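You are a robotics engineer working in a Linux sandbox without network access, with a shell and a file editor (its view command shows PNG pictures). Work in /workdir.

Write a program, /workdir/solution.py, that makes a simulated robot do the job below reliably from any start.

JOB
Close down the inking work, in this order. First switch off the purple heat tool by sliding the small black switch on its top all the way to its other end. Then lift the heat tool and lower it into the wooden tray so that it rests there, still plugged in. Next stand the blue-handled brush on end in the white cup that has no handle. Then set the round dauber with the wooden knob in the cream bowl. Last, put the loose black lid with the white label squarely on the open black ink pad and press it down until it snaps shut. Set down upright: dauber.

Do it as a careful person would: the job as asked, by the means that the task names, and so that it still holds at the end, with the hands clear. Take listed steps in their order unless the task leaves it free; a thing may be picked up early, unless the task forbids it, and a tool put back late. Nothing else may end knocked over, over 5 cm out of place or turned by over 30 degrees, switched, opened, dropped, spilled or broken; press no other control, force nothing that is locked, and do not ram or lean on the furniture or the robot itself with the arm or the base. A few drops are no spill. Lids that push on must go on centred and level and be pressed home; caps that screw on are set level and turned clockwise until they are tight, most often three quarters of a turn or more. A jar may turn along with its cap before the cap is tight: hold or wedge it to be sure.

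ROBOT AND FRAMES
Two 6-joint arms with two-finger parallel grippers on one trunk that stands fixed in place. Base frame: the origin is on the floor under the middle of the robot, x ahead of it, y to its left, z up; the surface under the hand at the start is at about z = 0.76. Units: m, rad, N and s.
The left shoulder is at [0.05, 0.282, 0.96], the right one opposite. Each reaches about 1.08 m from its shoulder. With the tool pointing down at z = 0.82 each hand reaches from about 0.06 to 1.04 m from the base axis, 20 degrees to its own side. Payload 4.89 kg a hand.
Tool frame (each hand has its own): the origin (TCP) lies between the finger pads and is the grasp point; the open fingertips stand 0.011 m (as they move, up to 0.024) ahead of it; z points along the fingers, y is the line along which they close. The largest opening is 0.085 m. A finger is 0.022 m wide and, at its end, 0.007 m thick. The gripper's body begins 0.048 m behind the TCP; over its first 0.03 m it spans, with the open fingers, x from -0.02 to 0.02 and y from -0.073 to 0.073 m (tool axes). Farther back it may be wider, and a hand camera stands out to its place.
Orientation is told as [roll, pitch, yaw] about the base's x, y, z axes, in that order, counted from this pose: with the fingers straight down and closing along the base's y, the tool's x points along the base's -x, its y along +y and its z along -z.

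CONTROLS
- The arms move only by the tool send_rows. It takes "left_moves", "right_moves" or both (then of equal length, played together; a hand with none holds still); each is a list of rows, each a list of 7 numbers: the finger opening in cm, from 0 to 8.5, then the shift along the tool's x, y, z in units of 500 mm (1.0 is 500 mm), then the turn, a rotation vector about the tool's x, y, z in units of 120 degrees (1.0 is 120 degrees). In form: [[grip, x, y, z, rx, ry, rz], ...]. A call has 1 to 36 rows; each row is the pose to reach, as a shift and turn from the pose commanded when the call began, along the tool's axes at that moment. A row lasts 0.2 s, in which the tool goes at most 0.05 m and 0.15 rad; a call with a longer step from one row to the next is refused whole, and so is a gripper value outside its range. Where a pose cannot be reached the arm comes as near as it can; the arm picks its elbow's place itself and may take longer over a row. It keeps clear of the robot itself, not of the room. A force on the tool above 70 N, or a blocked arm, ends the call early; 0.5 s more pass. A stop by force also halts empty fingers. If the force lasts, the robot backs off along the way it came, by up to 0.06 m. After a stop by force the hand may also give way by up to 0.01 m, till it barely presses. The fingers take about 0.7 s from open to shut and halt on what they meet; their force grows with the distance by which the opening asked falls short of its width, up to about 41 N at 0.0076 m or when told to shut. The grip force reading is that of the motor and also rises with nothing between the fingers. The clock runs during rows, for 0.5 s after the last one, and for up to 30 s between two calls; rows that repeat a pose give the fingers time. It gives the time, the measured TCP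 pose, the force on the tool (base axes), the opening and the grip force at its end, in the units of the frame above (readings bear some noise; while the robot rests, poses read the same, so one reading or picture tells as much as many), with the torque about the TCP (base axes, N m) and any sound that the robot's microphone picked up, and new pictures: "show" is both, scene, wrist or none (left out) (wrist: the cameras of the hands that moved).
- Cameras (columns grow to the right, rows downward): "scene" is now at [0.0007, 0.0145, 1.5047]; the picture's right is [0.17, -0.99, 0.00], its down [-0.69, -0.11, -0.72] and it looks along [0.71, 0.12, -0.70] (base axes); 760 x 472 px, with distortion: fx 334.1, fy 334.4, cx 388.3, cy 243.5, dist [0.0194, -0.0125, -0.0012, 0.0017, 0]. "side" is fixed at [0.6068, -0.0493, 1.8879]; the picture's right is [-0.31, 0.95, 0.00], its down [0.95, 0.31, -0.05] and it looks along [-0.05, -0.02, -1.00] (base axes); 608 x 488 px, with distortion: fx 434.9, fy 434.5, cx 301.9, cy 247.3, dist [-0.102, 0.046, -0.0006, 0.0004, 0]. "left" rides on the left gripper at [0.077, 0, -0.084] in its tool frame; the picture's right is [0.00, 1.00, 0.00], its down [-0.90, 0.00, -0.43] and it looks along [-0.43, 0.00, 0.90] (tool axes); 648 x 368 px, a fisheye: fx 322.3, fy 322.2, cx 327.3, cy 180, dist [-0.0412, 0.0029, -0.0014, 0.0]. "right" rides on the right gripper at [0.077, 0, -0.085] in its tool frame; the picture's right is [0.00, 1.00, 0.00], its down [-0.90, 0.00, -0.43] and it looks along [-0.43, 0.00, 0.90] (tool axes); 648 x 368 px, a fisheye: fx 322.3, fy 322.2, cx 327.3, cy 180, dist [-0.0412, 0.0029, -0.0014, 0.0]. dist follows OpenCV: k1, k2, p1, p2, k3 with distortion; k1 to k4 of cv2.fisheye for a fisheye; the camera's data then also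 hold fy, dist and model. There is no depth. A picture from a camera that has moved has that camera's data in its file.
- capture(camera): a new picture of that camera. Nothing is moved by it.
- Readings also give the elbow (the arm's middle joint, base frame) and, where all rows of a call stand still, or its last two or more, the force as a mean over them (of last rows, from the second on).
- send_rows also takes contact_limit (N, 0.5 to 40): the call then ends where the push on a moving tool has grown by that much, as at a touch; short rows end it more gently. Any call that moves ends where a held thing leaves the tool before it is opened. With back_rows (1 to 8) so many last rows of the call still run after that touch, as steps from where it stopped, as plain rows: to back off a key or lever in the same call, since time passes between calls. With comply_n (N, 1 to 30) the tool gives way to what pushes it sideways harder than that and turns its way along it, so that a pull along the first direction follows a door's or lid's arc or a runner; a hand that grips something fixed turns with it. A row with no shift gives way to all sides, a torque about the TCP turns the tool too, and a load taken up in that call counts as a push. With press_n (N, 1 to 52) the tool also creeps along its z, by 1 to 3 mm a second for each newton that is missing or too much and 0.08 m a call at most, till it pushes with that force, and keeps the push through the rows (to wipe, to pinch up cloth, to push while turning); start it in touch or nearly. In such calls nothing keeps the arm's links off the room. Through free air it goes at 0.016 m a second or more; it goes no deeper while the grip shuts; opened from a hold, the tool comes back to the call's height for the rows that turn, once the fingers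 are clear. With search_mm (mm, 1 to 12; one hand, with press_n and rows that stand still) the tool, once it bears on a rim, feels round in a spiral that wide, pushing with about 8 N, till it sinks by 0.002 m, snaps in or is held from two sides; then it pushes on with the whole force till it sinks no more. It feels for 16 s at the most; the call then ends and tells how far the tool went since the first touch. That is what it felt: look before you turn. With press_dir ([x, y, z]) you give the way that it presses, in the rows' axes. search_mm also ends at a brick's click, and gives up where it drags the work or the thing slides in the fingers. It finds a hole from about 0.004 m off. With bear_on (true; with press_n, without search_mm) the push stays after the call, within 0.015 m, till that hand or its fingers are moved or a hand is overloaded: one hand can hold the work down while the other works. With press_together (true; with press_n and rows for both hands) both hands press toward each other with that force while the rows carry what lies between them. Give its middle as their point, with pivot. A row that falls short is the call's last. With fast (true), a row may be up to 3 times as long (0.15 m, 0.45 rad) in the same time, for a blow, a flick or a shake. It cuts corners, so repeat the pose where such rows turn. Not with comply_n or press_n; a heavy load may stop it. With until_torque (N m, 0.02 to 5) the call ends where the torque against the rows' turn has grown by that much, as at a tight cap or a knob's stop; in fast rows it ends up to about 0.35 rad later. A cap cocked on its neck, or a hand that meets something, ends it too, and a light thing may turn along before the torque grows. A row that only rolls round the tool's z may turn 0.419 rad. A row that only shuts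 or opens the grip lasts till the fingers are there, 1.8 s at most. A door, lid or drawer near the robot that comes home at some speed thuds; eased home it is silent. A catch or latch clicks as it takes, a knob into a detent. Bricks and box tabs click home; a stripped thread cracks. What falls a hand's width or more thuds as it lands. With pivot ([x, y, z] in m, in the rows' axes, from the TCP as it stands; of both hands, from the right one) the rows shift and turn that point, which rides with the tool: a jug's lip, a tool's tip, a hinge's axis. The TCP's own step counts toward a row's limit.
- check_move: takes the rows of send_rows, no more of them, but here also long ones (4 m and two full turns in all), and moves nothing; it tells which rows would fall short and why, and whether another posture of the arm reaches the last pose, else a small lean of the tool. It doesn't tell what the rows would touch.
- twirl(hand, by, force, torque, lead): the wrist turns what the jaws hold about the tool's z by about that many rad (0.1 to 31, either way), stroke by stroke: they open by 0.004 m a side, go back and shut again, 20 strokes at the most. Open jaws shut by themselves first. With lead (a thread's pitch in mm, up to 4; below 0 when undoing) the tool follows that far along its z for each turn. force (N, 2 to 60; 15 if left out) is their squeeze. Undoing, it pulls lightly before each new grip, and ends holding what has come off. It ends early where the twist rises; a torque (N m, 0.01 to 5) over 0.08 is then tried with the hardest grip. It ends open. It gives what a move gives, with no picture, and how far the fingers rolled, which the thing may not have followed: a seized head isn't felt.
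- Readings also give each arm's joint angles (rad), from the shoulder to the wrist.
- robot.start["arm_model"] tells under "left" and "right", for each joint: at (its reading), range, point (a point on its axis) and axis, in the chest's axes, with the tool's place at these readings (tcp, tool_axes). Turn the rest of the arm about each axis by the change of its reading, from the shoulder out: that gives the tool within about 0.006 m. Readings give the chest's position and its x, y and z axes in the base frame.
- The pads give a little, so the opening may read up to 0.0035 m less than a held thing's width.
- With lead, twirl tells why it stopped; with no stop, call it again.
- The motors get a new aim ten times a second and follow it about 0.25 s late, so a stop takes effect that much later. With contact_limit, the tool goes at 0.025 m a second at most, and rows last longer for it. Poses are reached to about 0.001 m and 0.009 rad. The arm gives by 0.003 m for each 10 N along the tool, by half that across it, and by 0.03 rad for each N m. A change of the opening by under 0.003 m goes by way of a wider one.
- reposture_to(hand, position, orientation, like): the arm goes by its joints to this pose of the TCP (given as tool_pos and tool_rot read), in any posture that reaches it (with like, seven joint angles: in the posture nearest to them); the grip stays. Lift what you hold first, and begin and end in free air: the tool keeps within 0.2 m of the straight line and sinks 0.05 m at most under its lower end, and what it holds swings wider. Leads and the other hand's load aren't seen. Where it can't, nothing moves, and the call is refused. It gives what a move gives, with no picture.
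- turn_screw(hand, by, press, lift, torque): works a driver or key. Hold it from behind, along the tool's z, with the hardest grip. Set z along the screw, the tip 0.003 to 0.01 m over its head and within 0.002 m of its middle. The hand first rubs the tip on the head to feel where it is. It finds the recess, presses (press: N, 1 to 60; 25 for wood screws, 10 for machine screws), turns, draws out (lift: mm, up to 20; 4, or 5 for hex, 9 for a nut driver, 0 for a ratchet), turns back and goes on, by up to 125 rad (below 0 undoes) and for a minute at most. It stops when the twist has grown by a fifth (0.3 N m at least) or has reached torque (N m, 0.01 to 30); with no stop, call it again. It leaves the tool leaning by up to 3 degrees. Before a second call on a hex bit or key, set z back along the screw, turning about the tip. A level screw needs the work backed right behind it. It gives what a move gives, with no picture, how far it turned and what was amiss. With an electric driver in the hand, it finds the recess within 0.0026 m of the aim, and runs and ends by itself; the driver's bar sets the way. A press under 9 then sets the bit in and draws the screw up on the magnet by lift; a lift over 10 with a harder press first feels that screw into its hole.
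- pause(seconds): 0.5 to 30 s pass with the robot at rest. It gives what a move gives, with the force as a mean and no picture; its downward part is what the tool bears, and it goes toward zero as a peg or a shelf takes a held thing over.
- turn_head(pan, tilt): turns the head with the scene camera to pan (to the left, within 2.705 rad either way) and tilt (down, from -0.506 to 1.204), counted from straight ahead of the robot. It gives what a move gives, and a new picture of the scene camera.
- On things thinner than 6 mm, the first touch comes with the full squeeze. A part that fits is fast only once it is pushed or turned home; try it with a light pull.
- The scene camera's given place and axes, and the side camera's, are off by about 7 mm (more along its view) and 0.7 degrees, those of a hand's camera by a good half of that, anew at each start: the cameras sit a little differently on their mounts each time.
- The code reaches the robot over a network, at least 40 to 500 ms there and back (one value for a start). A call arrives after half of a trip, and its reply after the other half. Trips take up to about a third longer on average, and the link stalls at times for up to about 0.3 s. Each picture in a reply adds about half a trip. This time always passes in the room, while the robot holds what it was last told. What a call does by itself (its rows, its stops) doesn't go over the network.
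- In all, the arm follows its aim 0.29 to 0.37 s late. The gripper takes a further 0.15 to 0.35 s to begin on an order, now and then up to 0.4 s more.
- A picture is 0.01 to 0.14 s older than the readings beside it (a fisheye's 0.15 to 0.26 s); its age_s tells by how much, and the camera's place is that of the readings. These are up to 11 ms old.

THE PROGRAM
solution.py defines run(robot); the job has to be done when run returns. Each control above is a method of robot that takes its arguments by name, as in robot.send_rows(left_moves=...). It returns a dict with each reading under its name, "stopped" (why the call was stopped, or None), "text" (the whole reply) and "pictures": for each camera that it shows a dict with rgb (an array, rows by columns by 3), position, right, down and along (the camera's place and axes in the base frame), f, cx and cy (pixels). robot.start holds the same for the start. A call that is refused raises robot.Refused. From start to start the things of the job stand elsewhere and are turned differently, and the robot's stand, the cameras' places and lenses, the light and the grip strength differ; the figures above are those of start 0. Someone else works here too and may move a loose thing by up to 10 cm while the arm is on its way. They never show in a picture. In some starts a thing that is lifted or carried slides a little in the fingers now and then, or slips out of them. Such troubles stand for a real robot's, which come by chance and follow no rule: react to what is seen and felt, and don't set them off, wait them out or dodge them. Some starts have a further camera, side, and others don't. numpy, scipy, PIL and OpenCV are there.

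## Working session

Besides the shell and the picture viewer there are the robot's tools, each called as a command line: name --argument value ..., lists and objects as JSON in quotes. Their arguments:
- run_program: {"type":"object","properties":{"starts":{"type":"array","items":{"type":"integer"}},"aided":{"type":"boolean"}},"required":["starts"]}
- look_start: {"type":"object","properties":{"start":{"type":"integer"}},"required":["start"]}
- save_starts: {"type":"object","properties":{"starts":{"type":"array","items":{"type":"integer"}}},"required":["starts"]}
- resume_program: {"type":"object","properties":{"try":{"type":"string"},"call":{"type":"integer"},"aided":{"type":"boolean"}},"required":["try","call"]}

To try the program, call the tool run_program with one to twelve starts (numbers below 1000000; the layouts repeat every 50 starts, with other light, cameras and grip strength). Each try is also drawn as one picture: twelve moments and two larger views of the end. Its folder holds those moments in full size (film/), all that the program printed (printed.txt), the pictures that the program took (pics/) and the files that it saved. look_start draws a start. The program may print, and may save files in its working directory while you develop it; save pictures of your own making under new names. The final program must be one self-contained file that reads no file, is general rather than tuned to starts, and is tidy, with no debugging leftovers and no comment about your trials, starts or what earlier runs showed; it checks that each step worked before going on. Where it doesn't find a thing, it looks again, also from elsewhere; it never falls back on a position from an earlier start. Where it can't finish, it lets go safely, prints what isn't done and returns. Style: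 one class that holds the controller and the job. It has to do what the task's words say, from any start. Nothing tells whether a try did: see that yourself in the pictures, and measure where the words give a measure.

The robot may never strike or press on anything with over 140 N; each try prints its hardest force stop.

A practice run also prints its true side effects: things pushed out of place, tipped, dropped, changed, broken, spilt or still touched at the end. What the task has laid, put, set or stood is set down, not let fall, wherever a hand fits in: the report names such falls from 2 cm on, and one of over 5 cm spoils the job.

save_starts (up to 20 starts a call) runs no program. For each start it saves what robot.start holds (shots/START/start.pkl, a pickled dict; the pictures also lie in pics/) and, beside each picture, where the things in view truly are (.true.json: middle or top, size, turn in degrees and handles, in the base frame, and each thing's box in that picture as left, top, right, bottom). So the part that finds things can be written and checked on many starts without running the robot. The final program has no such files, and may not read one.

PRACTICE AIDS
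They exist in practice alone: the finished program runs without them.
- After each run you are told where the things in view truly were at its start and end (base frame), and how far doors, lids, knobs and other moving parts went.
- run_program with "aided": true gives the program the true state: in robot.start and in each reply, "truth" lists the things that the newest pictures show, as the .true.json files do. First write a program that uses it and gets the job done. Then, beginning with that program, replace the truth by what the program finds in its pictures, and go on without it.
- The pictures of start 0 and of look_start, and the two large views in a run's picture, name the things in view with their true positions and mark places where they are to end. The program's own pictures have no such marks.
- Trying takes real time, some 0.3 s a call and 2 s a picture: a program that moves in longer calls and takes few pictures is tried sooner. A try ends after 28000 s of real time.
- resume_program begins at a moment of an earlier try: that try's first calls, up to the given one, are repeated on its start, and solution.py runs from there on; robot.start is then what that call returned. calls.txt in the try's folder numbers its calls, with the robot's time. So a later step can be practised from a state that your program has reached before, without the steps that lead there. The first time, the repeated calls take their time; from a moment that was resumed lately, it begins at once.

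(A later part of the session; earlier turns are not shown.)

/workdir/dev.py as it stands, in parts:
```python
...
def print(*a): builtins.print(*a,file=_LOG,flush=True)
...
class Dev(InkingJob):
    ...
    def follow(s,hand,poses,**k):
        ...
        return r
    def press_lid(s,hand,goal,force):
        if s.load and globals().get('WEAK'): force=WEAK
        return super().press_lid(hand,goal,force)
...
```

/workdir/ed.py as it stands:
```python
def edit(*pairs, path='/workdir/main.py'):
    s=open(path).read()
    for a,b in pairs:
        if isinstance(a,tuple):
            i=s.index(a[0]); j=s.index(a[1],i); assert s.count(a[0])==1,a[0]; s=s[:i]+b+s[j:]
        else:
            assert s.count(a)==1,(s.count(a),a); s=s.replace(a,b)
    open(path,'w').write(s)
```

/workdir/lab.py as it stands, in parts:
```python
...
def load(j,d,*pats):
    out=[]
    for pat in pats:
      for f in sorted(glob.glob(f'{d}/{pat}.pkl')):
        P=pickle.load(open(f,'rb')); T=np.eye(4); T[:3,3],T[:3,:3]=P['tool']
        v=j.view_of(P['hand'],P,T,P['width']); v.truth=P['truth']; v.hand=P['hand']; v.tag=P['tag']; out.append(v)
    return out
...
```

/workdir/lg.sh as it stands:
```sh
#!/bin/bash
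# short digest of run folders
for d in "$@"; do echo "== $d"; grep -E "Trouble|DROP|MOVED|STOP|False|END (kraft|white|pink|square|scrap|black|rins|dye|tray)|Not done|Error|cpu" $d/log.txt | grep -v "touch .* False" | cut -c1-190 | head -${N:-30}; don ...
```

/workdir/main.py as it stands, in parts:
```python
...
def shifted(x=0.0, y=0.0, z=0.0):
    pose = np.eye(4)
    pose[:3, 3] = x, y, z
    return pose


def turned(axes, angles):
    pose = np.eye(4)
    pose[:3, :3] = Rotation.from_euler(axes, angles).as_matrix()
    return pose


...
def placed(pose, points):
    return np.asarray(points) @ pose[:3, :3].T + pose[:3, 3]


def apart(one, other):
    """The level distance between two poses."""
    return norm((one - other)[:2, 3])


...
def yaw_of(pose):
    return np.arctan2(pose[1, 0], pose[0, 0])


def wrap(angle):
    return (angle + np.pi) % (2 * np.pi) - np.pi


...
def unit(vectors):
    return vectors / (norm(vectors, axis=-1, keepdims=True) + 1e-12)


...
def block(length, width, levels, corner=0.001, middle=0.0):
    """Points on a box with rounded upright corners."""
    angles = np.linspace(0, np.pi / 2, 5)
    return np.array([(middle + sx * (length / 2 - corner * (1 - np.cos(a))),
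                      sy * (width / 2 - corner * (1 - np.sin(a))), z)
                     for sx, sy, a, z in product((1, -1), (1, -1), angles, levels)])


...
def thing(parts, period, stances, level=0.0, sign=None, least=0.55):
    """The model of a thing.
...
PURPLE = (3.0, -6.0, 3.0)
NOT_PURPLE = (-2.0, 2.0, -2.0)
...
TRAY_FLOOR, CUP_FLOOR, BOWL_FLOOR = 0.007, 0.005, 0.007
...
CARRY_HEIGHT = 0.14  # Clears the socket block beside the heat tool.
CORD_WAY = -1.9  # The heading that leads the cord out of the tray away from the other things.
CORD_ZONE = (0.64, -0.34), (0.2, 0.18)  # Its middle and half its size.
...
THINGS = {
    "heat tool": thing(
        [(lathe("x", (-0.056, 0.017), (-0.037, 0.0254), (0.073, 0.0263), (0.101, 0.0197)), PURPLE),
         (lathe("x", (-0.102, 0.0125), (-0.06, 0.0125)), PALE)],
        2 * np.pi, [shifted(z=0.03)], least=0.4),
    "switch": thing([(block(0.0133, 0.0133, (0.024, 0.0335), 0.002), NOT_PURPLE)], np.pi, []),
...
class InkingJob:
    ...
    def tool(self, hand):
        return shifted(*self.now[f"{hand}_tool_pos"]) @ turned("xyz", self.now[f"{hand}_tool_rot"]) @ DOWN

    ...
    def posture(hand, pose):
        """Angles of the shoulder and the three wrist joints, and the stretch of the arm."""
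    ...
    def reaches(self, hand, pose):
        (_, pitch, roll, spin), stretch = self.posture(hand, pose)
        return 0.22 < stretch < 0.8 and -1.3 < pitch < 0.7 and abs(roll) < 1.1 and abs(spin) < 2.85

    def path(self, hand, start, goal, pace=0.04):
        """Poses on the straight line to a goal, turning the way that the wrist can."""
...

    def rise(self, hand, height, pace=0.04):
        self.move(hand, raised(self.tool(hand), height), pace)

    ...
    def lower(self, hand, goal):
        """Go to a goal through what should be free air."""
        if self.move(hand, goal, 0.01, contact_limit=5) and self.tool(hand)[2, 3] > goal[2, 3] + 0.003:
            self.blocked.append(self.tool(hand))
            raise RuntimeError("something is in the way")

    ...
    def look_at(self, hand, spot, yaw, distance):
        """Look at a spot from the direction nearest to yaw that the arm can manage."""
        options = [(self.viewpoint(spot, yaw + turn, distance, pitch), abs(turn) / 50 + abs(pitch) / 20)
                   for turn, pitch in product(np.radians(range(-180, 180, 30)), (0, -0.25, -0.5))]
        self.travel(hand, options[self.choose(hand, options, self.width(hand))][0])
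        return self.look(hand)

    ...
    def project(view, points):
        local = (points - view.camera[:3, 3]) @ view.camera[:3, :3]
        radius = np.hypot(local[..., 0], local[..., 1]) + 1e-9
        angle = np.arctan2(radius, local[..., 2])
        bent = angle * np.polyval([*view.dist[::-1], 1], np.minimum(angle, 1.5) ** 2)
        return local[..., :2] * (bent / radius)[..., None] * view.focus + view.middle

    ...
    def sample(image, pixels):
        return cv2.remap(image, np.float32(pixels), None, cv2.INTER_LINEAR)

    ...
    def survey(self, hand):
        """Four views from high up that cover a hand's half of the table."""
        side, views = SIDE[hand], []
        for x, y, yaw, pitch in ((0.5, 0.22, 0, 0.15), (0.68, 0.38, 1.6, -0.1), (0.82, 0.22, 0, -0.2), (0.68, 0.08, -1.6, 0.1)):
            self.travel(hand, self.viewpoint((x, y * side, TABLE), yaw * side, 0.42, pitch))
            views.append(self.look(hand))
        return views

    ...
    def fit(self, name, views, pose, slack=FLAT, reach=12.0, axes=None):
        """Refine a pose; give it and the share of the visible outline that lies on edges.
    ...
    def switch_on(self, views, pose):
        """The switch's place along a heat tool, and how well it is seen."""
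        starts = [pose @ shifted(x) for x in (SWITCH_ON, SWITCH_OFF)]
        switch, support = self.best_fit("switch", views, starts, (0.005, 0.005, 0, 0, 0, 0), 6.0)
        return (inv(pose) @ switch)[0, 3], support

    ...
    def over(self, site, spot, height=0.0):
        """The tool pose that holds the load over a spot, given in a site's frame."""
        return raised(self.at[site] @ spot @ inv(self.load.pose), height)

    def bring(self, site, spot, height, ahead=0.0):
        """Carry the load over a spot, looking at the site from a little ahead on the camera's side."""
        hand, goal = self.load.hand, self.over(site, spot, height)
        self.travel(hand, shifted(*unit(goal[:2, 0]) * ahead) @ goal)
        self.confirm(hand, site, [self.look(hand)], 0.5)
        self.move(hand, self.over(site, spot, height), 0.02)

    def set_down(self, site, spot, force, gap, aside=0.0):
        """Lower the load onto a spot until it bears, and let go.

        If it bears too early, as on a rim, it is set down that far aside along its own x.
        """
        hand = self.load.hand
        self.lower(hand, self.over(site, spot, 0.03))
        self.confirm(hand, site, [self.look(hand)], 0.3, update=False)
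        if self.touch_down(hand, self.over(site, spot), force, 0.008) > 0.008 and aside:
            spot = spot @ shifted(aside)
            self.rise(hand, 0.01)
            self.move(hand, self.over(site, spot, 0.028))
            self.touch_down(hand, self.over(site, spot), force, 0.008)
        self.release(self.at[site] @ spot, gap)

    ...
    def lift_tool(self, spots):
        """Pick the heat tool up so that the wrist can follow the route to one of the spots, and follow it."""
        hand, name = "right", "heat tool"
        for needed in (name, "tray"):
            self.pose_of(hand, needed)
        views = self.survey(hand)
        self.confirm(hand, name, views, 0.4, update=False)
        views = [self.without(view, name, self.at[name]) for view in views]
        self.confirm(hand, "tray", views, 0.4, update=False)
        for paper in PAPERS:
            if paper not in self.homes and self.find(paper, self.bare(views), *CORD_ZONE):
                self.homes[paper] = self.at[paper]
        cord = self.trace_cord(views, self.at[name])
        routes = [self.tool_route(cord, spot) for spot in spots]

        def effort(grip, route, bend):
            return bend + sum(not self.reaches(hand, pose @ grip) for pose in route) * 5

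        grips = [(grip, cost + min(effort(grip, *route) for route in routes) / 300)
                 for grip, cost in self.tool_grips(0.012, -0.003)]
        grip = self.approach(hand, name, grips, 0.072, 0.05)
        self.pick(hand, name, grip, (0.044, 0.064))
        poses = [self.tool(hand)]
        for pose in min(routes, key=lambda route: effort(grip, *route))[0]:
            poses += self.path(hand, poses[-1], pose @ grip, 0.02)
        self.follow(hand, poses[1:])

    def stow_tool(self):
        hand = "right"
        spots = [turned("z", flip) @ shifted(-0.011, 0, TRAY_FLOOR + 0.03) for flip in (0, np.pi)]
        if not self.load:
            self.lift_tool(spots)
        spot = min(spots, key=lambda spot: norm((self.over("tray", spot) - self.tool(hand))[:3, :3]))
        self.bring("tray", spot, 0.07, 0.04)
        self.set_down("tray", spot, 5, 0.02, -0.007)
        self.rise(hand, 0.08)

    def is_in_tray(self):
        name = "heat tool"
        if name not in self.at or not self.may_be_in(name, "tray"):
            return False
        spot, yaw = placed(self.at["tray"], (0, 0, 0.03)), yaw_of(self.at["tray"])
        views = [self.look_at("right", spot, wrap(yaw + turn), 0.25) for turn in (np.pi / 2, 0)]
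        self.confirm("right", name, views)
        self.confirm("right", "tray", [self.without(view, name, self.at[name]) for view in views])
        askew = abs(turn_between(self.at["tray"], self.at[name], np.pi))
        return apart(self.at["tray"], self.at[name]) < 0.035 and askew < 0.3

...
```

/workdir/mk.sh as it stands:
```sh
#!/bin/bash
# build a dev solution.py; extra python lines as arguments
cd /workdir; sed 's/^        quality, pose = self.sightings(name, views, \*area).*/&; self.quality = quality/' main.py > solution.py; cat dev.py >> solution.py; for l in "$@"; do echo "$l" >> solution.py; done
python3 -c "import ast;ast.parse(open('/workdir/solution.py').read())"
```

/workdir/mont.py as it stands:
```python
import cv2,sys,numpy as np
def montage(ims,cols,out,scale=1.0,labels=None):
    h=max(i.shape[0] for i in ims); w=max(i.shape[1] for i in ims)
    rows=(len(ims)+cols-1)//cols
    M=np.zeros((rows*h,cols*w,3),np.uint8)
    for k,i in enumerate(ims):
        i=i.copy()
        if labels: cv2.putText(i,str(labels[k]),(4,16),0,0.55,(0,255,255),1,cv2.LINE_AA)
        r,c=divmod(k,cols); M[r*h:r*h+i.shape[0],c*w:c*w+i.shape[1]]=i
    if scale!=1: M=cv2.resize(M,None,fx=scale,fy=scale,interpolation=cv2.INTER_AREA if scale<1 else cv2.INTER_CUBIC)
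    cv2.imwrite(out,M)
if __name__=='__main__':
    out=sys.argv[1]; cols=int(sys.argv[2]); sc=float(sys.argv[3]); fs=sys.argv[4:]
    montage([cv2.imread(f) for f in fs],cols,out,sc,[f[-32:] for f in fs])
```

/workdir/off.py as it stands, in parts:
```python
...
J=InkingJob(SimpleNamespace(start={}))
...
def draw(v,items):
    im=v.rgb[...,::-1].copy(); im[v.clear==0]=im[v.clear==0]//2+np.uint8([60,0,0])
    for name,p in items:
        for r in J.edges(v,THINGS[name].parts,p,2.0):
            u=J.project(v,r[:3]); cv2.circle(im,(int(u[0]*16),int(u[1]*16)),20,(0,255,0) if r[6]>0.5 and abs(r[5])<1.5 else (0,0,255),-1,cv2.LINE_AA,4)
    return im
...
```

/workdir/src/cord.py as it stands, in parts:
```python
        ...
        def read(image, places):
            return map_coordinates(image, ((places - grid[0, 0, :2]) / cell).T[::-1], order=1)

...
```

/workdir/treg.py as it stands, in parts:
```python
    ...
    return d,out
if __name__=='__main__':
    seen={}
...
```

```bash
cd /workdir && python3 - <<'E'
from ed import edit
edit((('''    def stow_tool(self):''','''    def is_in_tray(self):'''),'''    def twist(self):
        """The torque with which the cord tries to roll the held heat tool."""
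        torques = [self.robot.pause(seconds=0.5)["right_ft_torque"] for _ in range(16)]
        return np.mean(torques, axis=0) @ (self.tool("right") @ self.load.pose)[:3, 0]

    def untwist(self, spot, twist):
        """Turn the heat tool end for end with its cord's twist, or else lift the loops out; give its spot."""
        hand, poses = "right", [self.over("tray", spot, 0.1)]
        turns = [turned("z", angle) @ spot for angle in np.linspace(0, np.pi * np.sign(twist), 13)]
        if all(self.reaches(hand, self.over("tray", turn, 0.1)) for turn in turns):
            spot, poses = turns[-1], [self.over("tray", turn, 0.1) for turn in turns]
        else:
            poses.append(self.over("tray", spot, 0.38))
        self.tour(hand, poses)
        return spot

    def stow_tool(self):
        hand = "right"
        spots = [turned("z", flip) @ shifted(-0.009, 0, TRAY_FLOOR + 0.03) for flip in (0, np.pi)]
        if not self.load:
            self.lift_tool(spots)
        spot = min(spots, key=lambda spot: norm((self.over("tray", spot) - self.tool(hand))[:3, :3]))
        self.bring("tray", spot, 0.07, 0.04)
        self.lower(hand, self.over("tray", spot, 0.03))
        twist = self.twist()
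        if abs(twist) > TIPPING_TWIST:
            spot = self.untwist(spot, twist)
            self.bring("tray", spot, 0.07, 0.04)
        self.set_down("tray", spot, 5, 0.02, -0.006)
        self.rise(hand, 0.08)

'''),
('''        poses = [self.tool(hand)]
        for pose in min(routes, key=lambda route: effort(grip, *route))[0]:
            poses += self.path(hand, poses[-1], pose @ grip, 0.02)
        self.follow(hand, poses[1:])
''','''        self.tour(hand, [pose @ grip for pose in min(routes, key=lambda route: effort(grip, *route))[0]])
'''),
('''    def rise(self, hand, height, pace=0.04):''','''    def tour(self, hand, goals):
        """Go slowly through goals without stopping."""
        poses = [self.tool(hand)]
        for goal in goals:
            poses += self.path(hand, poses[-1], goal, 0.02)
        self.follow(hand, poses[1:])

    def rise(self, hand, height, pace=0.04):'''),
('''CORD_WAY = -1.9''','''TIPPING_TWIST = 0.03  # The cord's torque from which the heat tool may roll off its feet.
CORD_WAY = -1.9'''),
('''force, 0.008) > 0.008 and aside:''','''force, 0.008) > 0.0065 and aside:'''))
edit(('''    def press_lid(s,hand''','''    def twist(s):
        r=super().twist(); print('   TWIST',round(r,3),'spin',round(s.posture('right',s.tool('right'))[0][3],2)); return r
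    def untwist(s,spot,twist):
        r=super().untwist(spot,twist); print('   UNTWIST','turn' if r is not spot else 'lift'); s.again=1; return r
    def set_down(s,site,spot,*a):
        if site=='tray' and s.__dict__.pop('again',0): s.lower('right',s.over('tray',spot,0.03)); s.twist()
        return super().set_down(site,spot,*a)
    def press_lid(s,hand'''),path='dev.py')
E
cat > tw.py <<'E'
import pickle,glob,re,sys,numpy as np
for d in sys.argv[1:]:
    log=open(d+'/log.txt').read(); seg=log[log.index('STEP stow_tool'):log.index('RESULT stow_tool')]
    touch=re.findall(r'touch (\S+)',seg); tw=re.findall(r'TWIST (.*)',seg)
    out=[]
    for f in (sorted(glob.glob(d+'/*set_down.pkl'))[0],sorted(glob.glob(d+'/*is_in_tray*.pkl'))[-1]):
        t=pickle.load(open(f,'rb'))['truth']; h,s,tr=t['heat tool'],t['heat tool switch'],t['tray for finished cards']
        a=np.radians(h['yaw']); R=np.array([[np.cos(a),np.sin(a)],[-np.sin(a),np.cos(a)]])
        off=R@np.subtract(h['centre'],tr['centre'])[:2]*1000; sw=R@np.subtract(s['centre'],h['centre'])[:2]*1000
        out.append(f"off {off[0]:5.1f} {off[1]:4.1f} z {h['centre'][2]} tilt {h['tilt']:2d} sw {sw[1]:4.1f}")
    print(d[-3:],out[0][:9],touch,out[1],'yaw',h['yaw'],tw)
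E
./mk.sh "SKIP=('switch_off','stand_brush','set_dauber','close_pad','slide_papers_back')"
```

```text
(no output)
```

run_program --starts '[212,262,312,215,265,219,221,222,223,205]' --aided true

```text
start 212: the program ran to its end; ended at 233 s after 125 calls; force stops 0; side effects: none; picture: runs/037_start212/film.png
truly, at the start (base frame, m): heat tool switch middle [0.76, -0.326, 0.82], slid to 0.012 (shut 0.0, open 0.012); heat tool middle [0.76, -0.325, 0.788], turned -102.0 degrees; tray for finished cards middle [0.486, -0.184, 0.772], turned -14.0 degrees; wash brush middle [0.45, 0.189, 0.765], turned 10.0 degrees; rinsing cup middle [0.583, 0.032, 0.8], turned -96.0 degrees; ink dauber middle [0.81, 0.191, 0.814], turned -90.0 degrees; dye bowl middle [0.586, 0.38, 0.782], turned -22.0 degrees; black ink pad middle [0.81, 0.191, 0.771], turned -74.0 degrees; white tag middle [0.69, -0.26, 0.76], turned -96.0 degrees; kraft backing card middle [0.685, -0.4, 0.76], turned -86.0 degrees; heat tool cord middle [0.59, -0.466, 0.765]; ink pad lid middle [0.72, -0.04, 0.766], turned -90.0 degrees; square acrylic block middle [0.702, 0.178, 0.77], turned -77.0 degrees; long lettering stamp middle [0.702, 0.178, 0.764], turned 103.0 degrees; heat tool plug middle [0.845, -0.473, 0.835], turned 180.0 degrees; wooden stamp middle [0.9, -0.145, 0.772], turned -10.0 degrees
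truly, at the end (base frame, m): heat tool switch middle [0.478, -0.176, 0.828], slid to 0.012 (shut 0.0, open 0.012); heat tool middle [0.476, -0.179, 0.796], turned -14.0 degrees; tray for finished cards middle [0.485, -0.184, 0.772], turned -14.0 degrees; wash brush middle [0.45, 0.189, 0.765], turned 10.0 degrees; rinsing cup middle [0.583, 0.032, 0.8], turned -96.0 degrees; ink dauber middle [0.81, 0.191, 0.814], turned -90.0 degrees; dye bowl middle [0.586, 0.38, 0.782], turned -22.0 degrees; black ink pad middle [0.81, 0.191, 0.771], turned -74.0 degrees; heat tool cord middle [0.577, -0.378, 0.765]
truly, parts that move: heat tool switch slides from 0 (shut) to 12 (open) mm: 12 at the start, 12 to 12 on the way, 12 at the end

start 262: the program ran to its end; ended at 254 s after 127 calls; force stops 0; side effects: none; picture: runs/037_start262/film.png
truly, at the start (base frame, m): heat tool switch middle [0.76, -0.326, 0.82], slid to 0.012 (shut 0.0, open 0.012); heat tool middle [0.76, -0.325, 0.788], turned -102.0 degrees; tray for finished cards middle [0.486, -0.184, 0.772], turned -14.0 degrees; wash brush middle [0.45, 0.189, 0.765], turned 10.0 degrees; rinsing cup middle [0.583, 0.032, 0.8], turned -96.0 degrees; ink dauber middle [0.81, 0.191, 0.814], turned -90.0 degrees; dye bowl middle [0.586, 0.38, 0.782], turned -22.0 degrees; black ink pad middle [0.81, 0.191, 0.771], turned -74.0 degrees; white tag middle [0.69, -0.26, 0.76], turned -96.0 degrees; ink pad lid middle [0.72, -0.04, 0.766], turned -90.0 degrees; kraft backing card middle [0.685, -0.4, 0.76], turned -86.0 degrees; heat tool cord middle [0.59, -0.466, 0.765]; square acrylic block middle [0.702, 0.178, 0.77], turned -77.0 degrees; long lettering stamp middle [0.702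, 0.178, 0.764], turned 103.0 degrees
truly, at the end (base frame, m): heat tool switch middle [0.477, -0.178, 0.828], slid to 0.012 (shut 0.0, open 0.012); heat tool middle [0.476, -0.181, 0.796], turned -15.0 degrees; tray for finished cards middle [0.485, -0.184, 0.772], turned -14.0 degrees; wash brush middle [0.45, 0.189, 0.765], turned 10.0 degrees; rinsing cup middle [0.583, 0.032, 0.8], turned -96.0 degrees; ink dauber middle [0.81, 0.191, 0.814], turned -90.0 degrees; dye bowl middle [0.586, 0.38, 0.782], turned -22.0 degrees; black ink pad middle [0.81, 0.191, 0.771], turned -74.0 degrees; heat tool cord middle [0.576, -0.378, 0.765]
truly, parts that move: heat tool switch slides from 0 (shut) to 12 (open) mm: 12 at the start, 12 to 12 on the way, 12 at the end

start 312: the program ran to its end; ended at 253 s after 125 calls; force stops 0; side effects: none; picture: runs/037_start312/film.png
truly, at the start (base frame, m): heat tool switch middle [0.76, -0.326, 0.82], slid to 0.012 (shut 0.0, open 0.012); heat tool middle [0.76, -0.325, 0.788], turned -102.0 degrees; tray for finished cards middle [0.486, -0.184, 0.772], turned -14.0 degrees; wash brush middle [0.45, 0.189, 0.765], turned 10.0 degrees; rinsing cup middle [0.583, 0.032, 0.8], turned -96.0 degrees; ink dauber middle [0.81, 0.191, 0.814], turned -90.0 degrees; dye bowl middle [0.586, 0.38, 0.782], turned -22.0 degrees; black ink pad middle [0.81, 0.191, 0.771], turned -74.0 degrees; square acrylic block middle [0.702, 0.178, 0.77], turned -77.0 degrees; long lettering stamp middle [0.702, 0.178, 0.764], turned 103.0 degrees; pink ledger card middle [0.766, 0.383, 0.763], turned -82.0 degrees; scrap paper sheet middle [0.806, 0.422, 0.763]; white tag middle [0.69, -0.26, 0.76], turned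 -96.0 degrees; small monogram stamp middle [0.878, 0.151, 0.764], turned -106.0 degrees; craft mat middle [0.899, 0.416, 0.761], turned -90.0 degrees; heat tool cord middle [0.59, -0.466, 0.765]
truly, at the end (base frame, m): heat tool switch middle [0.48, -0.179, 0.827], slid to 0.012 (shut 0.0, open 0.012); heat tool middle [0.478, -0.18, 0.795], turned -14.0 degrees; tray for finished cards middle [0.485, -0.184, 0.772], turned -14.0 degrees; wash brush middle [0.45, 0.189, 0.765], turned 10.0 degrees; rinsing cup middle [0.583, 0.032, 0.8], turned -96.0 degrees; ink dauber middle [0.81, 0.191, 0.814], turned -90.0 degrees; dye bowl middle [0.586, 0.38, 0.782], turned -22.0 degrees; black ink pad middle [0.81, 0.191, 0.771], turned -74.0 degrees; heat tool cord middle [0.576, -0.378, 0.765]
truly, parts that move: heat tool switch slides from 0 (shut) to 12 (open) mm: 12 at the start, 12 to 12 on the way, 12 at the end

start 215: the program ran to its end; ended at 181 s after 101 calls; force stops 0; side effects: none; picture: runs/037_start215/film.png
truly, at the start (base frame, m): heat tool switch middle [0.749, -0.332, 0.82], slid to 0.012 (shut 0.0, open 0.012); heat tool middle [0.749, -0.331, 0.788], turned -105.0 degrees; tray for finished cards middle [0.58, -0.23, 0.772], turned -90.0 degrees; wash brush middle [0.467, 0.032, 0.765], turned -23.0 degrees; rinsing cup middle [0.435, -0.077, 0.8], turned -102.0 degrees; ink dauber middle [0.81, 0.141, 0.814], turned -90.0 degrees; dye bowl middle [0.534, 0.355, 0.782], turned 130.0 degrees; black ink pad middle [0.81, 0.141, 0.771], turned -74.0 degrees; square acrylic block middle [0.702, 0.128, 0.77], turned -77.0 degrees; long lettering stamp middle [0.702, 0.128, 0.764], turned 103.0 degrees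; kraft backing card middle [0.685, -0.45, 0.76], turned -86.0 degrees; heat tool cord middle [0.585, -0.508, 0.765]; white tag middle [0.69, -0.31, 0.76], turned -96.0 degrees; pink ledger card middle [0.766, 0.333, 0.763], turned -82.0 degrees; heat tool plug middle [0.845, -0.523, 0.835], turned 180.0 degrees; ink pad lid middle [0.72, -0.09, 0.766], turned -90.0 degrees
truly, at the end (base frame, m): heat tool switch middle [0.573, -0.22, 0.828], slid to 0.012 (shut 0.0, open 0.012); heat tool middle [0.577, -0.219, 0.796], turned -89.0 degrees; tray for finished cards middle [0.58, -0.229, 0.772], turned -90.0 degrees; wash brush middle [0.467, 0.032, 0.765], turned -23.0 degrees; rinsing cup middle [0.435, -0.077, 0.8], turned -102.0 degrees; ink dauber middle [0.81, 0.141, 0.814], turned -90.0 degrees; dye bowl middle [0.534, 0.355, 0.782], turned 130.0 degrees; black ink pad middle [0.81, 0.141, 0.771], turned -74.0 degrees; heat tool cord middle [0.552, -0.488, 0.765]
truly, parts that move: heat tool switch slides from 0 (shut) to 12 (open) mm: 12 at the start, 12 to 12 on the way, 12 at the end

start 265: the program ran to its end; ended at 179 s after 102 calls; force stops 0; side effects: none; picture: runs/037_start265/film.png
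truly, at the start (base frame, m): heat tool switch middle [0.749, -0.332, 0.82], slid to 0.012 (shut 0.0, open 0.012); heat tool middle [0.749, -0.331, 0.788], turned -105.0 degrees; tray for finished cards middle [0.58, -0.23, 0.772], turned -90.0 degrees; wash brush middle [0.467, 0.032, 0.765], turned -23.0 degrees; rinsing cup middle [0.435, -0.077, 0.8], turned -102.0 degrees; ink dauber middle [0.81, 0.141, 0.814], turned -90.0 degrees; dye bowl middle [0.534, 0.355, 0.782], turned 130.0 degrees; black ink pad middle [0.81, 0.141, 0.771], turned -74.0 degrees; square acrylic block middle [0.702, 0.128, 0.77], turned -77.0 degrees; long lettering stamp middle [0.702, 0.128, 0.764], turned 103.0 degrees; white tag middle [0.69, -0.31, 0.76], turned -96.0 degrees; heat tool cord middle [0.585, -0.508, 0.765]; kraft backing card middle [0.685, -0.45, 0.76], turned -86.0 degrees
truly, at the end (base frame, m): heat tool switch middle [0.58, -0.22, 0.828], slid to 0.012 (shut 0.0, open 0.012); heat tool middle [0.58, -0.22, 0.796], turned -90.0 degrees; tray for finished cards middle [0.58, -0.229, 0.772], turned -90.0 degrees; wash brush middle [0.467, 0.032, 0.765], turned -23.0 degrees; rinsing cup middle [0.435, -0.077, 0.8], turned -102.0 degrees; ink dauber middle [0.81, 0.141, 0.814], turned -90.0 degrees; dye bowl middle [0.534, 0.355, 0.782], turned 130.0 degrees; black ink pad middle [0.81, 0.141, 0.771], turned -74.0 degrees; heat tool cord middle [0.552, -0.488, 0.765]
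truly, parts that move: heat tool switch slides from 0 (shut) to 12 (open) mm: 12 at the start, 12 to 12 on the way, 12 at the end

start 219: the program ran to its end; ended at 205 s after 122 calls; force stops 0; side effects: none; picture: runs/037_start219/film.png
truly, at the start (base frame, m): heat tool switch middle [0.764, -0.273, 0.82], slid to 0.012 (shut 0.0, open 0.012); heat tool middle [0.763, -0.272, 0.788], turned -72.0 degrees; tray for finished cards middle [0.529, -0.14, 0.772], turned 1.0 degrees; wash brush middle [0.402, 0.083, 0.765], turned -99.0 degrees; rinsing cup middle [0.582, 0.319, 0.8], turned -17.0 degrees; ink dauber middle [0.81, 0.241, 0.814], turned -90.0 degrees; dye bowl middle [0.599, 0.45, 0.782], turned -163.0 degrees; black ink pad middle [0.81, 0.241, 0.771], turned -74.0 degrees; square acrylic block middle [0.702, 0.228, 0.77], turned -77.0 degrees; white tag middle [0.69, -0.21, 0.76], turned -96.0 degrees; long lettering stamp middle [0.702, 0.228, 0.764], turned 103.0 degrees; ink pad lid middle [0.72, 0.01, 0.766], turned -90.0 degrees; pink ledger card middle [0.766, 0.433, 0.763], turned -82.0 degrees; kraft backing card middle [0.685, -0.35, 0.76], turned -86.0 degrees; heat tool cord middle [0.608, -0.408, 0.765]
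truly, at the end (base frame, m): heat tool switch middle [0.539, -0.138, 0.828], slid to 0.012 (shut 0.0, open 0.012); heat tool middle [0.54, -0.142, 0.796], turned -179.0 degrees; tray for finished cards middle [0.529, -0.14, 0.772], turned 1.0 degrees; wash brush middle [0.402, 0.083, 0.765], turned -99.0 degrees; rinsing cup middle [0.582, 0.319, 0.8], turned -17.0 degrees; ink dauber middle [0.81, 0.241, 0.814], turned -90.0 degrees; dye bowl middle [0.599, 0.45, 0.782], turned -163.0 degrees; black ink pad middle [0.81, 0.241, 0.771], turned -74.0 degrees; heat tool cord middle [0.481, -0.312, 0.766]
truly, parts that move: heat tool switch slides from 0 (shut) to 12 (open) mm: 12 at the start, 12 to 12 on the way, 12 at the end

start 221: the program ran to its end; ended at 219 s after 103 calls; force stops 0; side effects: none; picture: runs/037_start221/film.png
truly, at the start (base frame, m): heat tool switch middle [0.784, -0.362, 0.82], slid to 0.012 (shut 0.0, open 0.012); heat tool middle [0.784, -0.361, 0.788], turned -79.0 degrees; tray for finished cards middle [0.459, -0.195, 0.772], turned -99.0 degrees; wash brush middle [0.47, 0.123, 0.765], turned -82.0 degrees; rinsing cup middle [0.567, 0.147, 0.8], turned -91.0 degrees; ink dauber middle [0.81, 0.141, 0.814], turned -90.0 degrees; dye bowl middle [0.452, 0.34, 0.782], turned 146.0 degrees; black ink pad middle [0.81, 0.141, 0.771], turned -74.0 degrees; white tag middle [0.69, -0.31, 0.76], turned -96.0 degrees; kraft backing card middle [0.685, -0.45, 0.76], turned -86.0 degrees; square acrylic block middle [0.702, 0.128, 0.77], turned -77.0 degrees; ink pad lid middle [0.72, -0.09, 0.766], turned -90.0 degrees; long lettering stamp middle [0.702, 0.128, 0.764], turned 103.0 degrees;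 heat tool cord middle [0.609, -0.506, 0.765]; heat tool plug middle [0.845, -0.523, 0.835], turned 180.0 degrees; wooden stamp middle [0.9, -0.195, 0.772], turned -10.0 degrees
truly, at the end (base frame, m): heat tool switch middle [0.458, -0.188, 0.827], slid to 0.012 (shut 0.0, open 0.012); heat tool middle [0.46, -0.187, 0.795], turned -98.0 degrees; tray for finished cards middle [0.459, -0.195, 0.772], turned -99.0 degrees; wash brush middle [0.47, 0.123, 0.765], turned -82.0 degrees; rinsing cup middle [0.567, 0.147, 0.8], turned -91.0 degrees; ink dauber middle [0.81, 0.141, 0.814], turned -90.0 degrees; dye bowl middle [0.452, 0.34, 0.782], turned 146.0 degrees; black ink pad middle [0.81, 0.141, 0.771], turned -74.0 degrees; heat tool cord middle [0.495, -0.519, 0.759]
truly, parts that move: heat tool switch slides from 0 (shut) to 12 (open) mm: 12 at the start, 12 to 12 on the way, 12 at the end

start 222: the program ran to its end; ended at 214 s after 100 calls; force stops 0; side effects: none; picture: runs/037_start222/film.png
truly, at the start (base frame, m): heat tool switch middle [0.825, -0.285, 0.82], slid to 0.012 (shut 0.0, open 0.012); heat tool middle [0.826, -0.284, 0.788], turned -116.0 degrees; tray for finished cards middle [0.468, -0.189, 0.772], turned 166.0 degrees; wash brush middle [0.517, 0.318, 0.765], turned 14.0 degrees; rinsing cup middle [0.582, 0.197, 0.8], turned -168.0 degrees; ink dauber middle [0.81, 0.191, 0.814], turned -90.0 degrees; dye bowl middle [0.553, 0.435, 0.782], turned 34.0 degrees; black ink pad middle [0.81, 0.191, 0.771], turned -74.0 degrees; square acrylic block middle [0.702, 0.178, 0.77], turned -77.0 degrees; long lettering stamp middle [0.702, 0.178, 0.764], turned 103.0 degrees; pink ledger card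 middle [0.766, 0.383, 0.763], turned -82.0 degrees; scrap paper sheet middle [0.806, 0.422, 0.763]; small monogram stamp middle [0.878, 0.151, 0.764], turned -106.0 degrees; postcard lettering stamp middle [0.921, 0.203, 0.764], turned -165.0 degrees; grey pear stamp middle [0.89, 0.105, 0.765], turned -90.0 degrees; heat tool cord middle [0.599, -0.452, 0.765]
truly, at the end (base frame, m): heat tool switch middle [0.478, -0.186, 0.827], slid to 0.012 (shut 0.0, open 0.012); heat tool middle [0.478, -0.19, 0.796], turned 167.0 degrees; tray for finished cards middle [0.469, -0.189, 0.772], turned 166.0 degrees; wash brush middle [0.517, 0.318, 0.765], turned 14.0 degrees; rinsing cup middle [0.582, 0.197, 0.8], turned -168.0 degrees; ink dauber middle [0.81, 0.191, 0.814], turned -90.0 degrees; dye bowl middle [0.553, 0.435, 0.782], turned 34.0 degrees; black ink pad middle [0.81, 0.191, 0.771], turned -74.0 degrees; heat tool cord middle [0.473, -0.427, 0.758]
truly, parts that move: heat tool switch slides from 0 (shut) to 12 (open) mm: 12 at the start, 12 to 12 on the way, 12 at the end

start 223: the program ran to its end; ended at 174 s after 102 calls; force stops 0; side effects: none; picture: runs/037_start223/film.png
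truly, at the start (base frame, m): heat tool switch middle [0.777, -0.289, 0.82], slid to 0.012 (shut 0.0, open 0.012); heat tool middle [0.777, -0.288, 0.788], turned -125.0 degrees; tray for finished cards middle [0.44, -0.108, 0.772], turned -82.0 degrees; wash brush middle [0.39, 0.271, 0.765], turned 130.0 degrees; rinsing cup middle [0.423, 0.129, 0.8], turned 81.0 degrees; ink dauber middle [0.76, 0.241, 0.814], turned -90.0 degrees; dye bowl middle [0.49, 0.418, 0.782], turned -4.0 degrees; black ink pad middle [0.76, 0.241, 0.771], turned -74.0 degrees; white tag middle [0.64, -0.21, 0.76], turned -96.0 degrees; kraft backing card middle [0.635, -0.35, 0.76], turned -86.0 degrees; heat tool cord middle [0.54, -0.407, 0.765]; square acrylic block middle [0.652, 0.228, 0.77], turned -77.0 degrees; long lettering stamp middle [0.652, 0.228, 0.764], turned 103.0 degrees; ink pad lid middle [0.67, 0.01, 0.766], turned -90.0 degrees; heat tool plug middle [0.795, -0.423, 0.835], turned 180.0 degrees; pink ledger card middle [0.716, 0.433, 0.763], turned -82.0 degrees
truly, at the end (base frame, m): heat tool switch middle [0.438, -0.102, 0.826], slid to 0.012 (shut 0.0, open 0.012); heat tool middle [0.438, -0.1, 0.794], turned -81.0 degrees; tray for finished cards middle [0.44, -0.107, 0.772], turned -82.0 degrees; wash brush middle [0.39, 0.271, 0.765], turned 130.0 degrees; rinsing cup middle [0.423, 0.129, 0.8], turned 81.0 degrees; ink dauber middle [0.76, 0.241, 0.814], turned -90.0 degrees; dye bowl middle [0.49, 0.418, 0.782], turned -4.0 degrees; black ink pad middle [0.76, 0.241, 0.771], turned -74.0 degrees; heat tool cord middle [0.473, -0.389, 0.765]; kraft backing card middle [0.635, -0.35, 0.76], turned -86.0 degrees
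truly, parts that move: heat tool switch slides from 0 (shut) to 12 (open) mm: 12 at the start, 12 to 12 on the way, 12 at the end

start 205: the program ran to its end; ended at 209 s after 104 calls; force stops 0; side effects: none; picture: runs/037_start205/film.png
truly, at the start (base frame, m): heat tool switch middle [0.762, -0.228, 0.82], slid to 0.012 (shut 0.0, open 0.012); heat tool middle [0.761, -0.228, 0.788], turned 42.0 degrees; tray for finished cards middle [0.503, -0.098, 0.772], turned -135.0 degrees; wash brush middle [0.35, 0.308, 0.765], turned -90.0 degrees; rinsing cup middle [0.517, 0.23, 0.8], turned -174.0 degrees; ink dauber middle [0.759, 0.241, 0.814], turned -90.0 degrees; dye bowl middle [0.432, 0.417, 0.782], turned -83.0 degrees; black ink pad middle [0.759, 0.241, 0.771], turned -74.0 degrees; white tag middle [0.64, -0.21, 0.76], turned -96.0 degrees; ink pad lid middle [0.67, 0.01, 0.766], turned -90.0 degrees; square acrylic block middle [0.652, 0.229, 0.77], turned -77.0 degrees; long lettering stamp middle [0.652, 0.229, 0.764], turned 103.0 degrees; heat tool cord middle [0.665, -0.336, 0.765]; kraft backing card middle [0.635, -0.35, 0.76], turned -86.0 degrees
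truly, at the end (base frame, m): heat tool switch middle [0.51, -0.094, 0.827], slid to 0.012 (shut 0.0, open 0.012); heat tool middle [0.509, -0.092, 0.795], turned -136.0 degrees; tray for finished cards middle [0.503, -0.098, 0.772], turned -135.0 degrees; wash brush middle [0.35, 0.308, 0.765], turned -90.0 degrees; rinsing cup middle [0.517, 0.23, 0.8], turned -174.0 degrees; ink dauber middle [0.759, 0.241, 0.814], turned -90.0 degrees; dye bowl middle [0.432, 0.417, 0.782], turned -83.0 degrees; black ink pad middle [0.759, 0.241, 0.771], turned -74.0 degrees; heat tool cord middle [0.492, -0.303, 0.778]; kraft backing card middle [0.603, -0.343, 0.76], turned -76.0 degrees
truly, parts that move: heat tool switch slides from 0 (shut) to 12 (open) mm: 12 at the start, 12 to 12 on the way, 12 at the end
```

```bash
cd /workdir && python3 tw.py runs/037_start*; N=8 ./lg.sh runs/037_start* | grep -v cpu
```

```text
205 off  -8.5 ['-0.4'] off  -8.5 -0.1 z 0.795 tilt  4 sw  2.1 yaw -136.0 ['-0.015 spin -2.73']
212 off -11.4 ['2.2'] off  -9.9  2.7 z 0.796 tilt  7 sw  3.4 yaw -14.0 ['0.034 spin -0.47', 'turn', '-0.008 spin 2.67']
215 off -11.0 ['1.0'] off -10.1 -2.8 z 0.796 tilt  7 sw -4.0 yaw -89.0 ['0.006 spin 1.48']
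219 off  -9.0 ['2.3'] off -11.0  2.2 z 0.796 tilt  7 sw -4.0 yaw -179.0 ['0.042 spin -0.26', 'lift', '0.018 spin -0.26']
221 off  -8.4 ['-2.0'] off  -8.1 -0.1 z 0.795 tilt  3 sw -1.8 yaw -98.0 ['0.0 spin -1.93']
222 off -12.4 ['0.8'] off  -9.0 -1.1 z 0.796 tilt  7 sw -3.9 yaw 167.0 ['0.014 spin -0.45']
223 off  -9.2 ['0.9'] off  -7.2 -0.9 z 0.794 tilt  2 sw -0.3 yaw -81.0 ['0.006 spin 1.3']
262 off -10.9 ['1.1'] off  -9.5  0.6 z 0.796 tilt  7 sw  3.2 yaw -15.0 ['0.04 spin -0.46', 'turn', '-0.008 spin 2.67']
265 off -11.0 ['0.5'] off  -9.0  0.0 z 0.796 tilt  0 sw  0.0 yaw -90.0 ['0.014 spin 1.47']
312 off  -7.5 ['0.6'] off  -7.8  2.2 z 0.795 tilt  3 sw  1.5 yaw -14.0 ['0.038 spin -0.48', 'turn', '-0.001 spin 2.67']
== runs/037_start205
   MOVED kraft backing card [0.635, -0.35, 0.76] -86.0 -> [0.603, -0.343, 0.76] -76.0 0
END kraft backing card moved 33 turned 10 [0.603, -0.343, 0.76] 0 
== runs/037_start212
== runs/037_start215
== runs/037_start219
== runs/037_start221
== runs/037_start222
== runs/037_start223
== runs/037_start262
== runs/037_start265
== runs/037_start312
```

```bash
cd /workdir && cp main.py main_v5.py && cat off.py && ls -d runs/*start109 && grep -n "track heat tool" runs/*start109/log.txt | cut -c1-150 | tail -12
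```

```text
import glob,pickle,time,sys
exec(compile(open('/workdir/main.py').read(),'main','exec'))
from mont import montage
N={'heat tool':'heat tool','tray':'tray for finished cards','brush':'wash brush','cup':'rinsing cup','dauber':'ink dauber','bowl':'dye bowl','pad':'black ink pad','lid':'ink pad lid','card':'kraft backing card','tag':'white tag'}
CZ={'dauber':0.035,'lid':0.0065,'cup':0.04,'bowl':0.0215,'tray':0.0125,'pad':0.0085,'heat tool':-0.002,'brush':0,'card':0,'tag':0}
J=InkingJob(SimpleNamespace(start={}))
def load(pat,mask=True):
    out=[]
    for f in sorted(glob.glob('/workdir/runs/'+pat+'*.pkl')):
        P=pickle.load(open(f,'rb')); T=np.eye(4); T[:3,3],T[:3,:3]=P['tool']; J.mount[P['hand']]=P['mount']
        v=J.view_of(P['hand'],P,T,P['width']); v.truth=P['truth']; v.rgb=P['rgb']; v.at=P['at']; v.load=P['load']; v.tool=T; v.name=f[14:-4]
        if v.load and mask: v=J.without(v,v.load['name'],T@v.load['pose'])
        out.append(v)
    return out
def err(v,name,p):
    t=v.truth[N[name]]; per=THINGS[name].period; dy=(yaw_of(p)-np.radians(t['yaw'])+per/2)%per-per/2 if per else 0
    return f"{(placed(p,(0,0,CZ[name]))-t['centre'])*1000} yaw {np.degrees(dy):.1f} tilt {np.degrees(np.arccos(min(1,p[2,2]))):.0f}/{t['tilt']}"
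def draw(v,items):
    im=v.rgb[...,::-1].copy(); im[v.clear==0]=im[v.clear==0]//2+np.uint8([60,0,0])
    for name,p in items:
        for r in J.edges(v,THINGS[name].parts,p,2.0):
            u=J.project(v,r[:3]); cv2.circle(im,(int(u[0]*16),int(u[1]*16)),20,(0,255,0) if r[6]>0.5 and abs(r[5])<1.5 else (0,0,255),-1,cv2.LINE_AA,4)
    return im
def show(rows,cols=3,sc=0.8): montage([draw(v,it) for v,it in rows],cols,'/workdir/v/a.png',sc,[v.name[-36:] for v,_ in rows])
np.set_printoptions(precision=1,suppress=True,linewidth=200)
runs/028_start109
runs/029_start109
runs/029_start109/log.txt:91:   95 c315 pick-descend track heat tool True 0.4 err [-2.  -2.2 -0.5] 0.1 tilt 85
runs/029_start109/log.txt:99:   101 c343 is_in_tray-look_at track heat tool False 0.72 err [-1.4 -0.9  0.5] 0.4 tilt 86
runs/029_start109/log.txt:102:   108 c364 lift_tool-survey track heat tool True 0.78 err [-2.4 -1.3 -1.3] 0.7 tilt 86
runs/029_start109/log.txt:105:   109 c367 lift_tool-approach track heat tool True 0.7 err [-2.  -0.6 -1.3] 0.5 tilt 86
runs/029_start109/log.txt:106:   110 c370 pick-descend track heat tool True 0.43 err [-0.4 -2.2 -1.3] 0.6 tilt 86
runs/029_start109/log.txt:108:   111 c373 pick-descend track heat tool False 0.15 err [ 6.7  1.2 -3.3] 1.5 tilt 130
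runs/029_start109/log.txt:112:   116 c390 is_in_tray-look_at track heat tool True 0.79 err [-0.6 -1.1 -1.8] -0.0 tilt 87
runs/029_start109/log.txt:114:   120 c402 lift_tool-survey track heat tool True 0.78 err [-2.2 -1.2 -1.8] 0.5 tilt 87
runs/029_start109/log.txt:117:   121 c405 lift_tool-approach track heat tool True 0.61 err [-2.  -0.6 -1.8] 0.1 tilt 87
runs/029_start109/log.txt:118:   122 c408 pick-descend track heat tool True 0.45 err [-0.3 -1.6 -1.8] 0.1 tilt 87
runs/029_start109/log.txt:119:   123 c411 pick-descend track heat tool True 0.47 err [ 2.8 -4.1 -1.8] -0.7 tilt 87
runs/029_start109/log.txt:126:   127 c435 is_in_tray-look_at track heat tool True 0.77 err [2.8 1.2 1. ] 0.9 tilt 87
```

```bash
cd /workdir && cat > tfeet.py <<'E'
exec(open('off.py').read())
def true_pose(v):
    h,s=v.truth['heat tool'],v.truth['heat tool switch']
    a=np.radians(h['yaw']); R=turned('z',a)[:3,:3]; d=R.T@np.subtract(s['centre'],h['centre'])
    roll=np.arctan2(-d[1],d[2]); P=shifted(*h['centre'])@turned('z',a)@turned('x',roll)@shifted(z=0.002)
    return P,roll
if __name__=='__main__':
    THINGS['feet']=thing([(block(0.012,0.036,(-0.03,-0.019),0.001,x),NOT_PURPLE) for x in (-0.031,0.069)],2*np.pi,[])
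    V=load('032_start212/2[6-8]_')+load('032_start212/3[5-6]_')+load('032_start212/40_')
    ims=[]
    for v in V:
        P,roll=true_pose(v); im=draw(v,[('feet',P),('switch',P@shifted(0.013))]); u=J.project(v,P[:3,3]).astype(int)
        im=cv2.copyMakeBorder(im,200,200,200,200,0)[u[1]+60:u[1]+340,u[0]+60:u[0]+340]; ims.append(im)
    montage(ims,3,'v/a.png',1.5)
E
python3 tfeet.py
```

```text
(no output)
```

View /workdir/v/a.png

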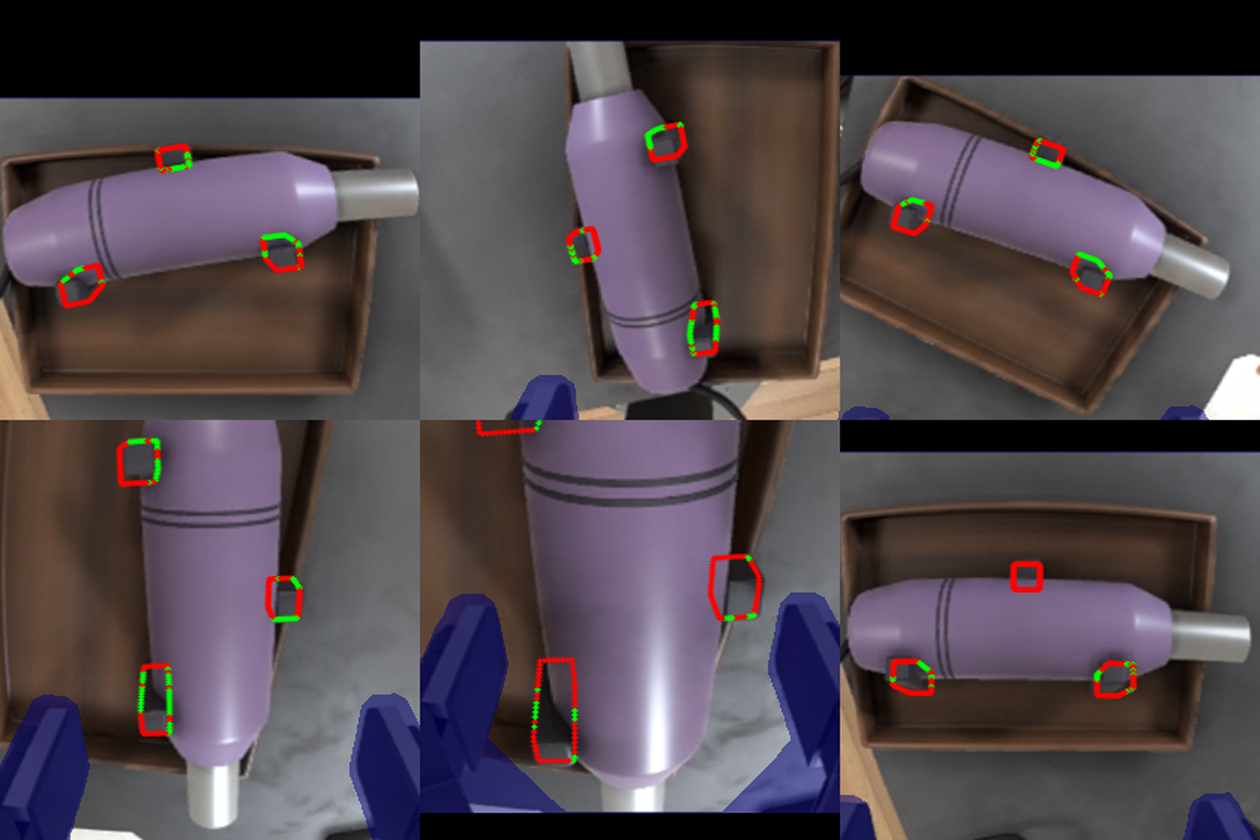

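```bash
cd /workdir && cat > tfeet2.py <<'E'
__name__='x'; exec(open('tfeet.py').read())
import re,itertools,os
from multiprocessing import Pool
def contrast(views,pose):
    out=[]
    rolls=np.radians(range(-180,180,10))
    for roll in rolls:
        c=[]
        for v in views:
            P=pose@turned('x',roll)
            for x,y in product((-0.031,0.069),(-0.016,0.016)):
                pts=placed(P,[(x+dx,y,-0.021) for dx in (-0.003,0,0.003,-0.014,0.014)])
                if unit(pts[1]-placed(P,(x,0,0)))@unit(v.camera[:3,3]-pts[1])>0.3:
                    px=J.project(v,pts[None])
                    if J.sample(v.clear,px).all():
                        s=(J.sample(v.colour,px)@PURPLE)[0]; c.append(s[3:].mean()-s[:3].mean())
        out.append(np.sum(c)/(len(c)+1))
    k=np.argmax(out); return np.degrees(rolls[k]),out[k]
def job(d):
    res=[]
    fs=sorted(glob.glob(d+'/*.pkl'),key=lambda f:int(os.path.basename(f).split('_')[0]))
    for tag,g in itertools.groupby(fs,key=lambda f:os.path.basename(f).split('_',1)[1]):
        if tag not in('lift_tool-survey.pkl','is_in_tray-look_at.pkl'): continue
        V=sum([load(f[5:-4]) for f in g],[])
        if 'heat tool' not in V[-1].at: continue
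        T,roll=true_pose(V[-1]); pose,sup=J.fit('heat tool',V,V[-1].at['heat tool'])
        if apart(pose,T)>0.008 or abs(wrap(yaw_of(pose)-yaw_of(T)))>0.2: continue
        pose=shifted(*pose[:3,3])@turned('z',yaw_of(pose))
        sc={r:J.fit('feet',V,pose@turned('x',r),(0.003,0.003,0.003,0,0,0),5.0)[1] for r in (-2.1,-1.55,1.55,2.1)}
        b=max(sc,key=sc.get)
        res.append((V[-1].name[:30],round(np.degrees(roll)),round(np.degrees(b)),round(sc[b],2),round(J.switch_on(V,pose)[1],2),*np.round(contrast(V,pose),2)))
    return res
THINGS['feet']=thing([(block(0.012,0.036,(-0.03,-0.019),0.001,x),NOT_PURPLE) for x in (-0.031,0.069)],2*np.pi,[])
R=sum(map(job,sorted(glob.glob('runs/03[127]_start*')+glob.glob('runs/02[89]_start109'))),[])
for r in R:
    if abs(r[1])>30: print(*r)
U=[r for r in R if abs(r[1])<=30]; print(len(U))
for k,sg in((3,-1),(4,1),(6,-1)): print([(r[0][4:15],r[k]) for r in sorted(U,key=lambda r:sg*r[k])[:5]])
E
time python3 tfeet2.py
```

```text
029_start109/43_lift_tool-surv -88 -89 0.61 0.01 -90.0 0.61
029_start109/59_lift_tool-surv -88 -89 0.63 0.3 -90.0 0.68
029_start109/81_lift_tool-surv -77 -89 0.41 0.15 -80.0 0.38
029_start109/88_is_in_tray-loo -77 -89 0.28 0.05 -70.0 0.34
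029_start109/92_lift_tool-surv -77 -120 0.43 0.15 -80.0 0.38
029_start109/101_is_in_tray-lo -86 -89 0.47 0.04 -70.0 0.35
029_start109/108_lift_tool-sur -86 -89 0.46 0.15 -80.0 0.38
029_start109/116_is_in_tray-lo -88 -89 0.48 0.04 -90.0 0.33
029_start109/120_lift_tool-sur -88 -89 0.5 0.14 -80.0 0.45
029_start109/127_is_in_tray-lo -88 -89 0.33 0.09 -90.0 0.27
032_start212/34_lift_tool-surv 94 89 0.48 0.05 90.0 0.28
032_start212/41_is_in_tray-loo 118 120 0.41 0.04 120.0 0.44
72
[('start210/34', np.float64(0.47)), ('start211/20', np.float64(0.46)), ('start218/20', np.float64(0.45)), ('start201/20', np.float64(0.42)), ('start201/27', np.float64(0.42))]
[('start207/20', np.float64(0.79)), ('start203/27', np.float64(0.82)), ('start217/27', np.float64(0.88)), ('start219/23', np.float64(0.9)), ('start212/15', np.float64(0.91))]
[('start203/27', np.float64(0.17)), ('start208/20', np.float64(0.17)), ('start211/20', np.float64(0.13)), ('start221/27', np.float64(0.13)), ('start221/22', np.float64(0.13))]
real	0m11.167s
user	0m10.767s
sys	0m0.415s
```

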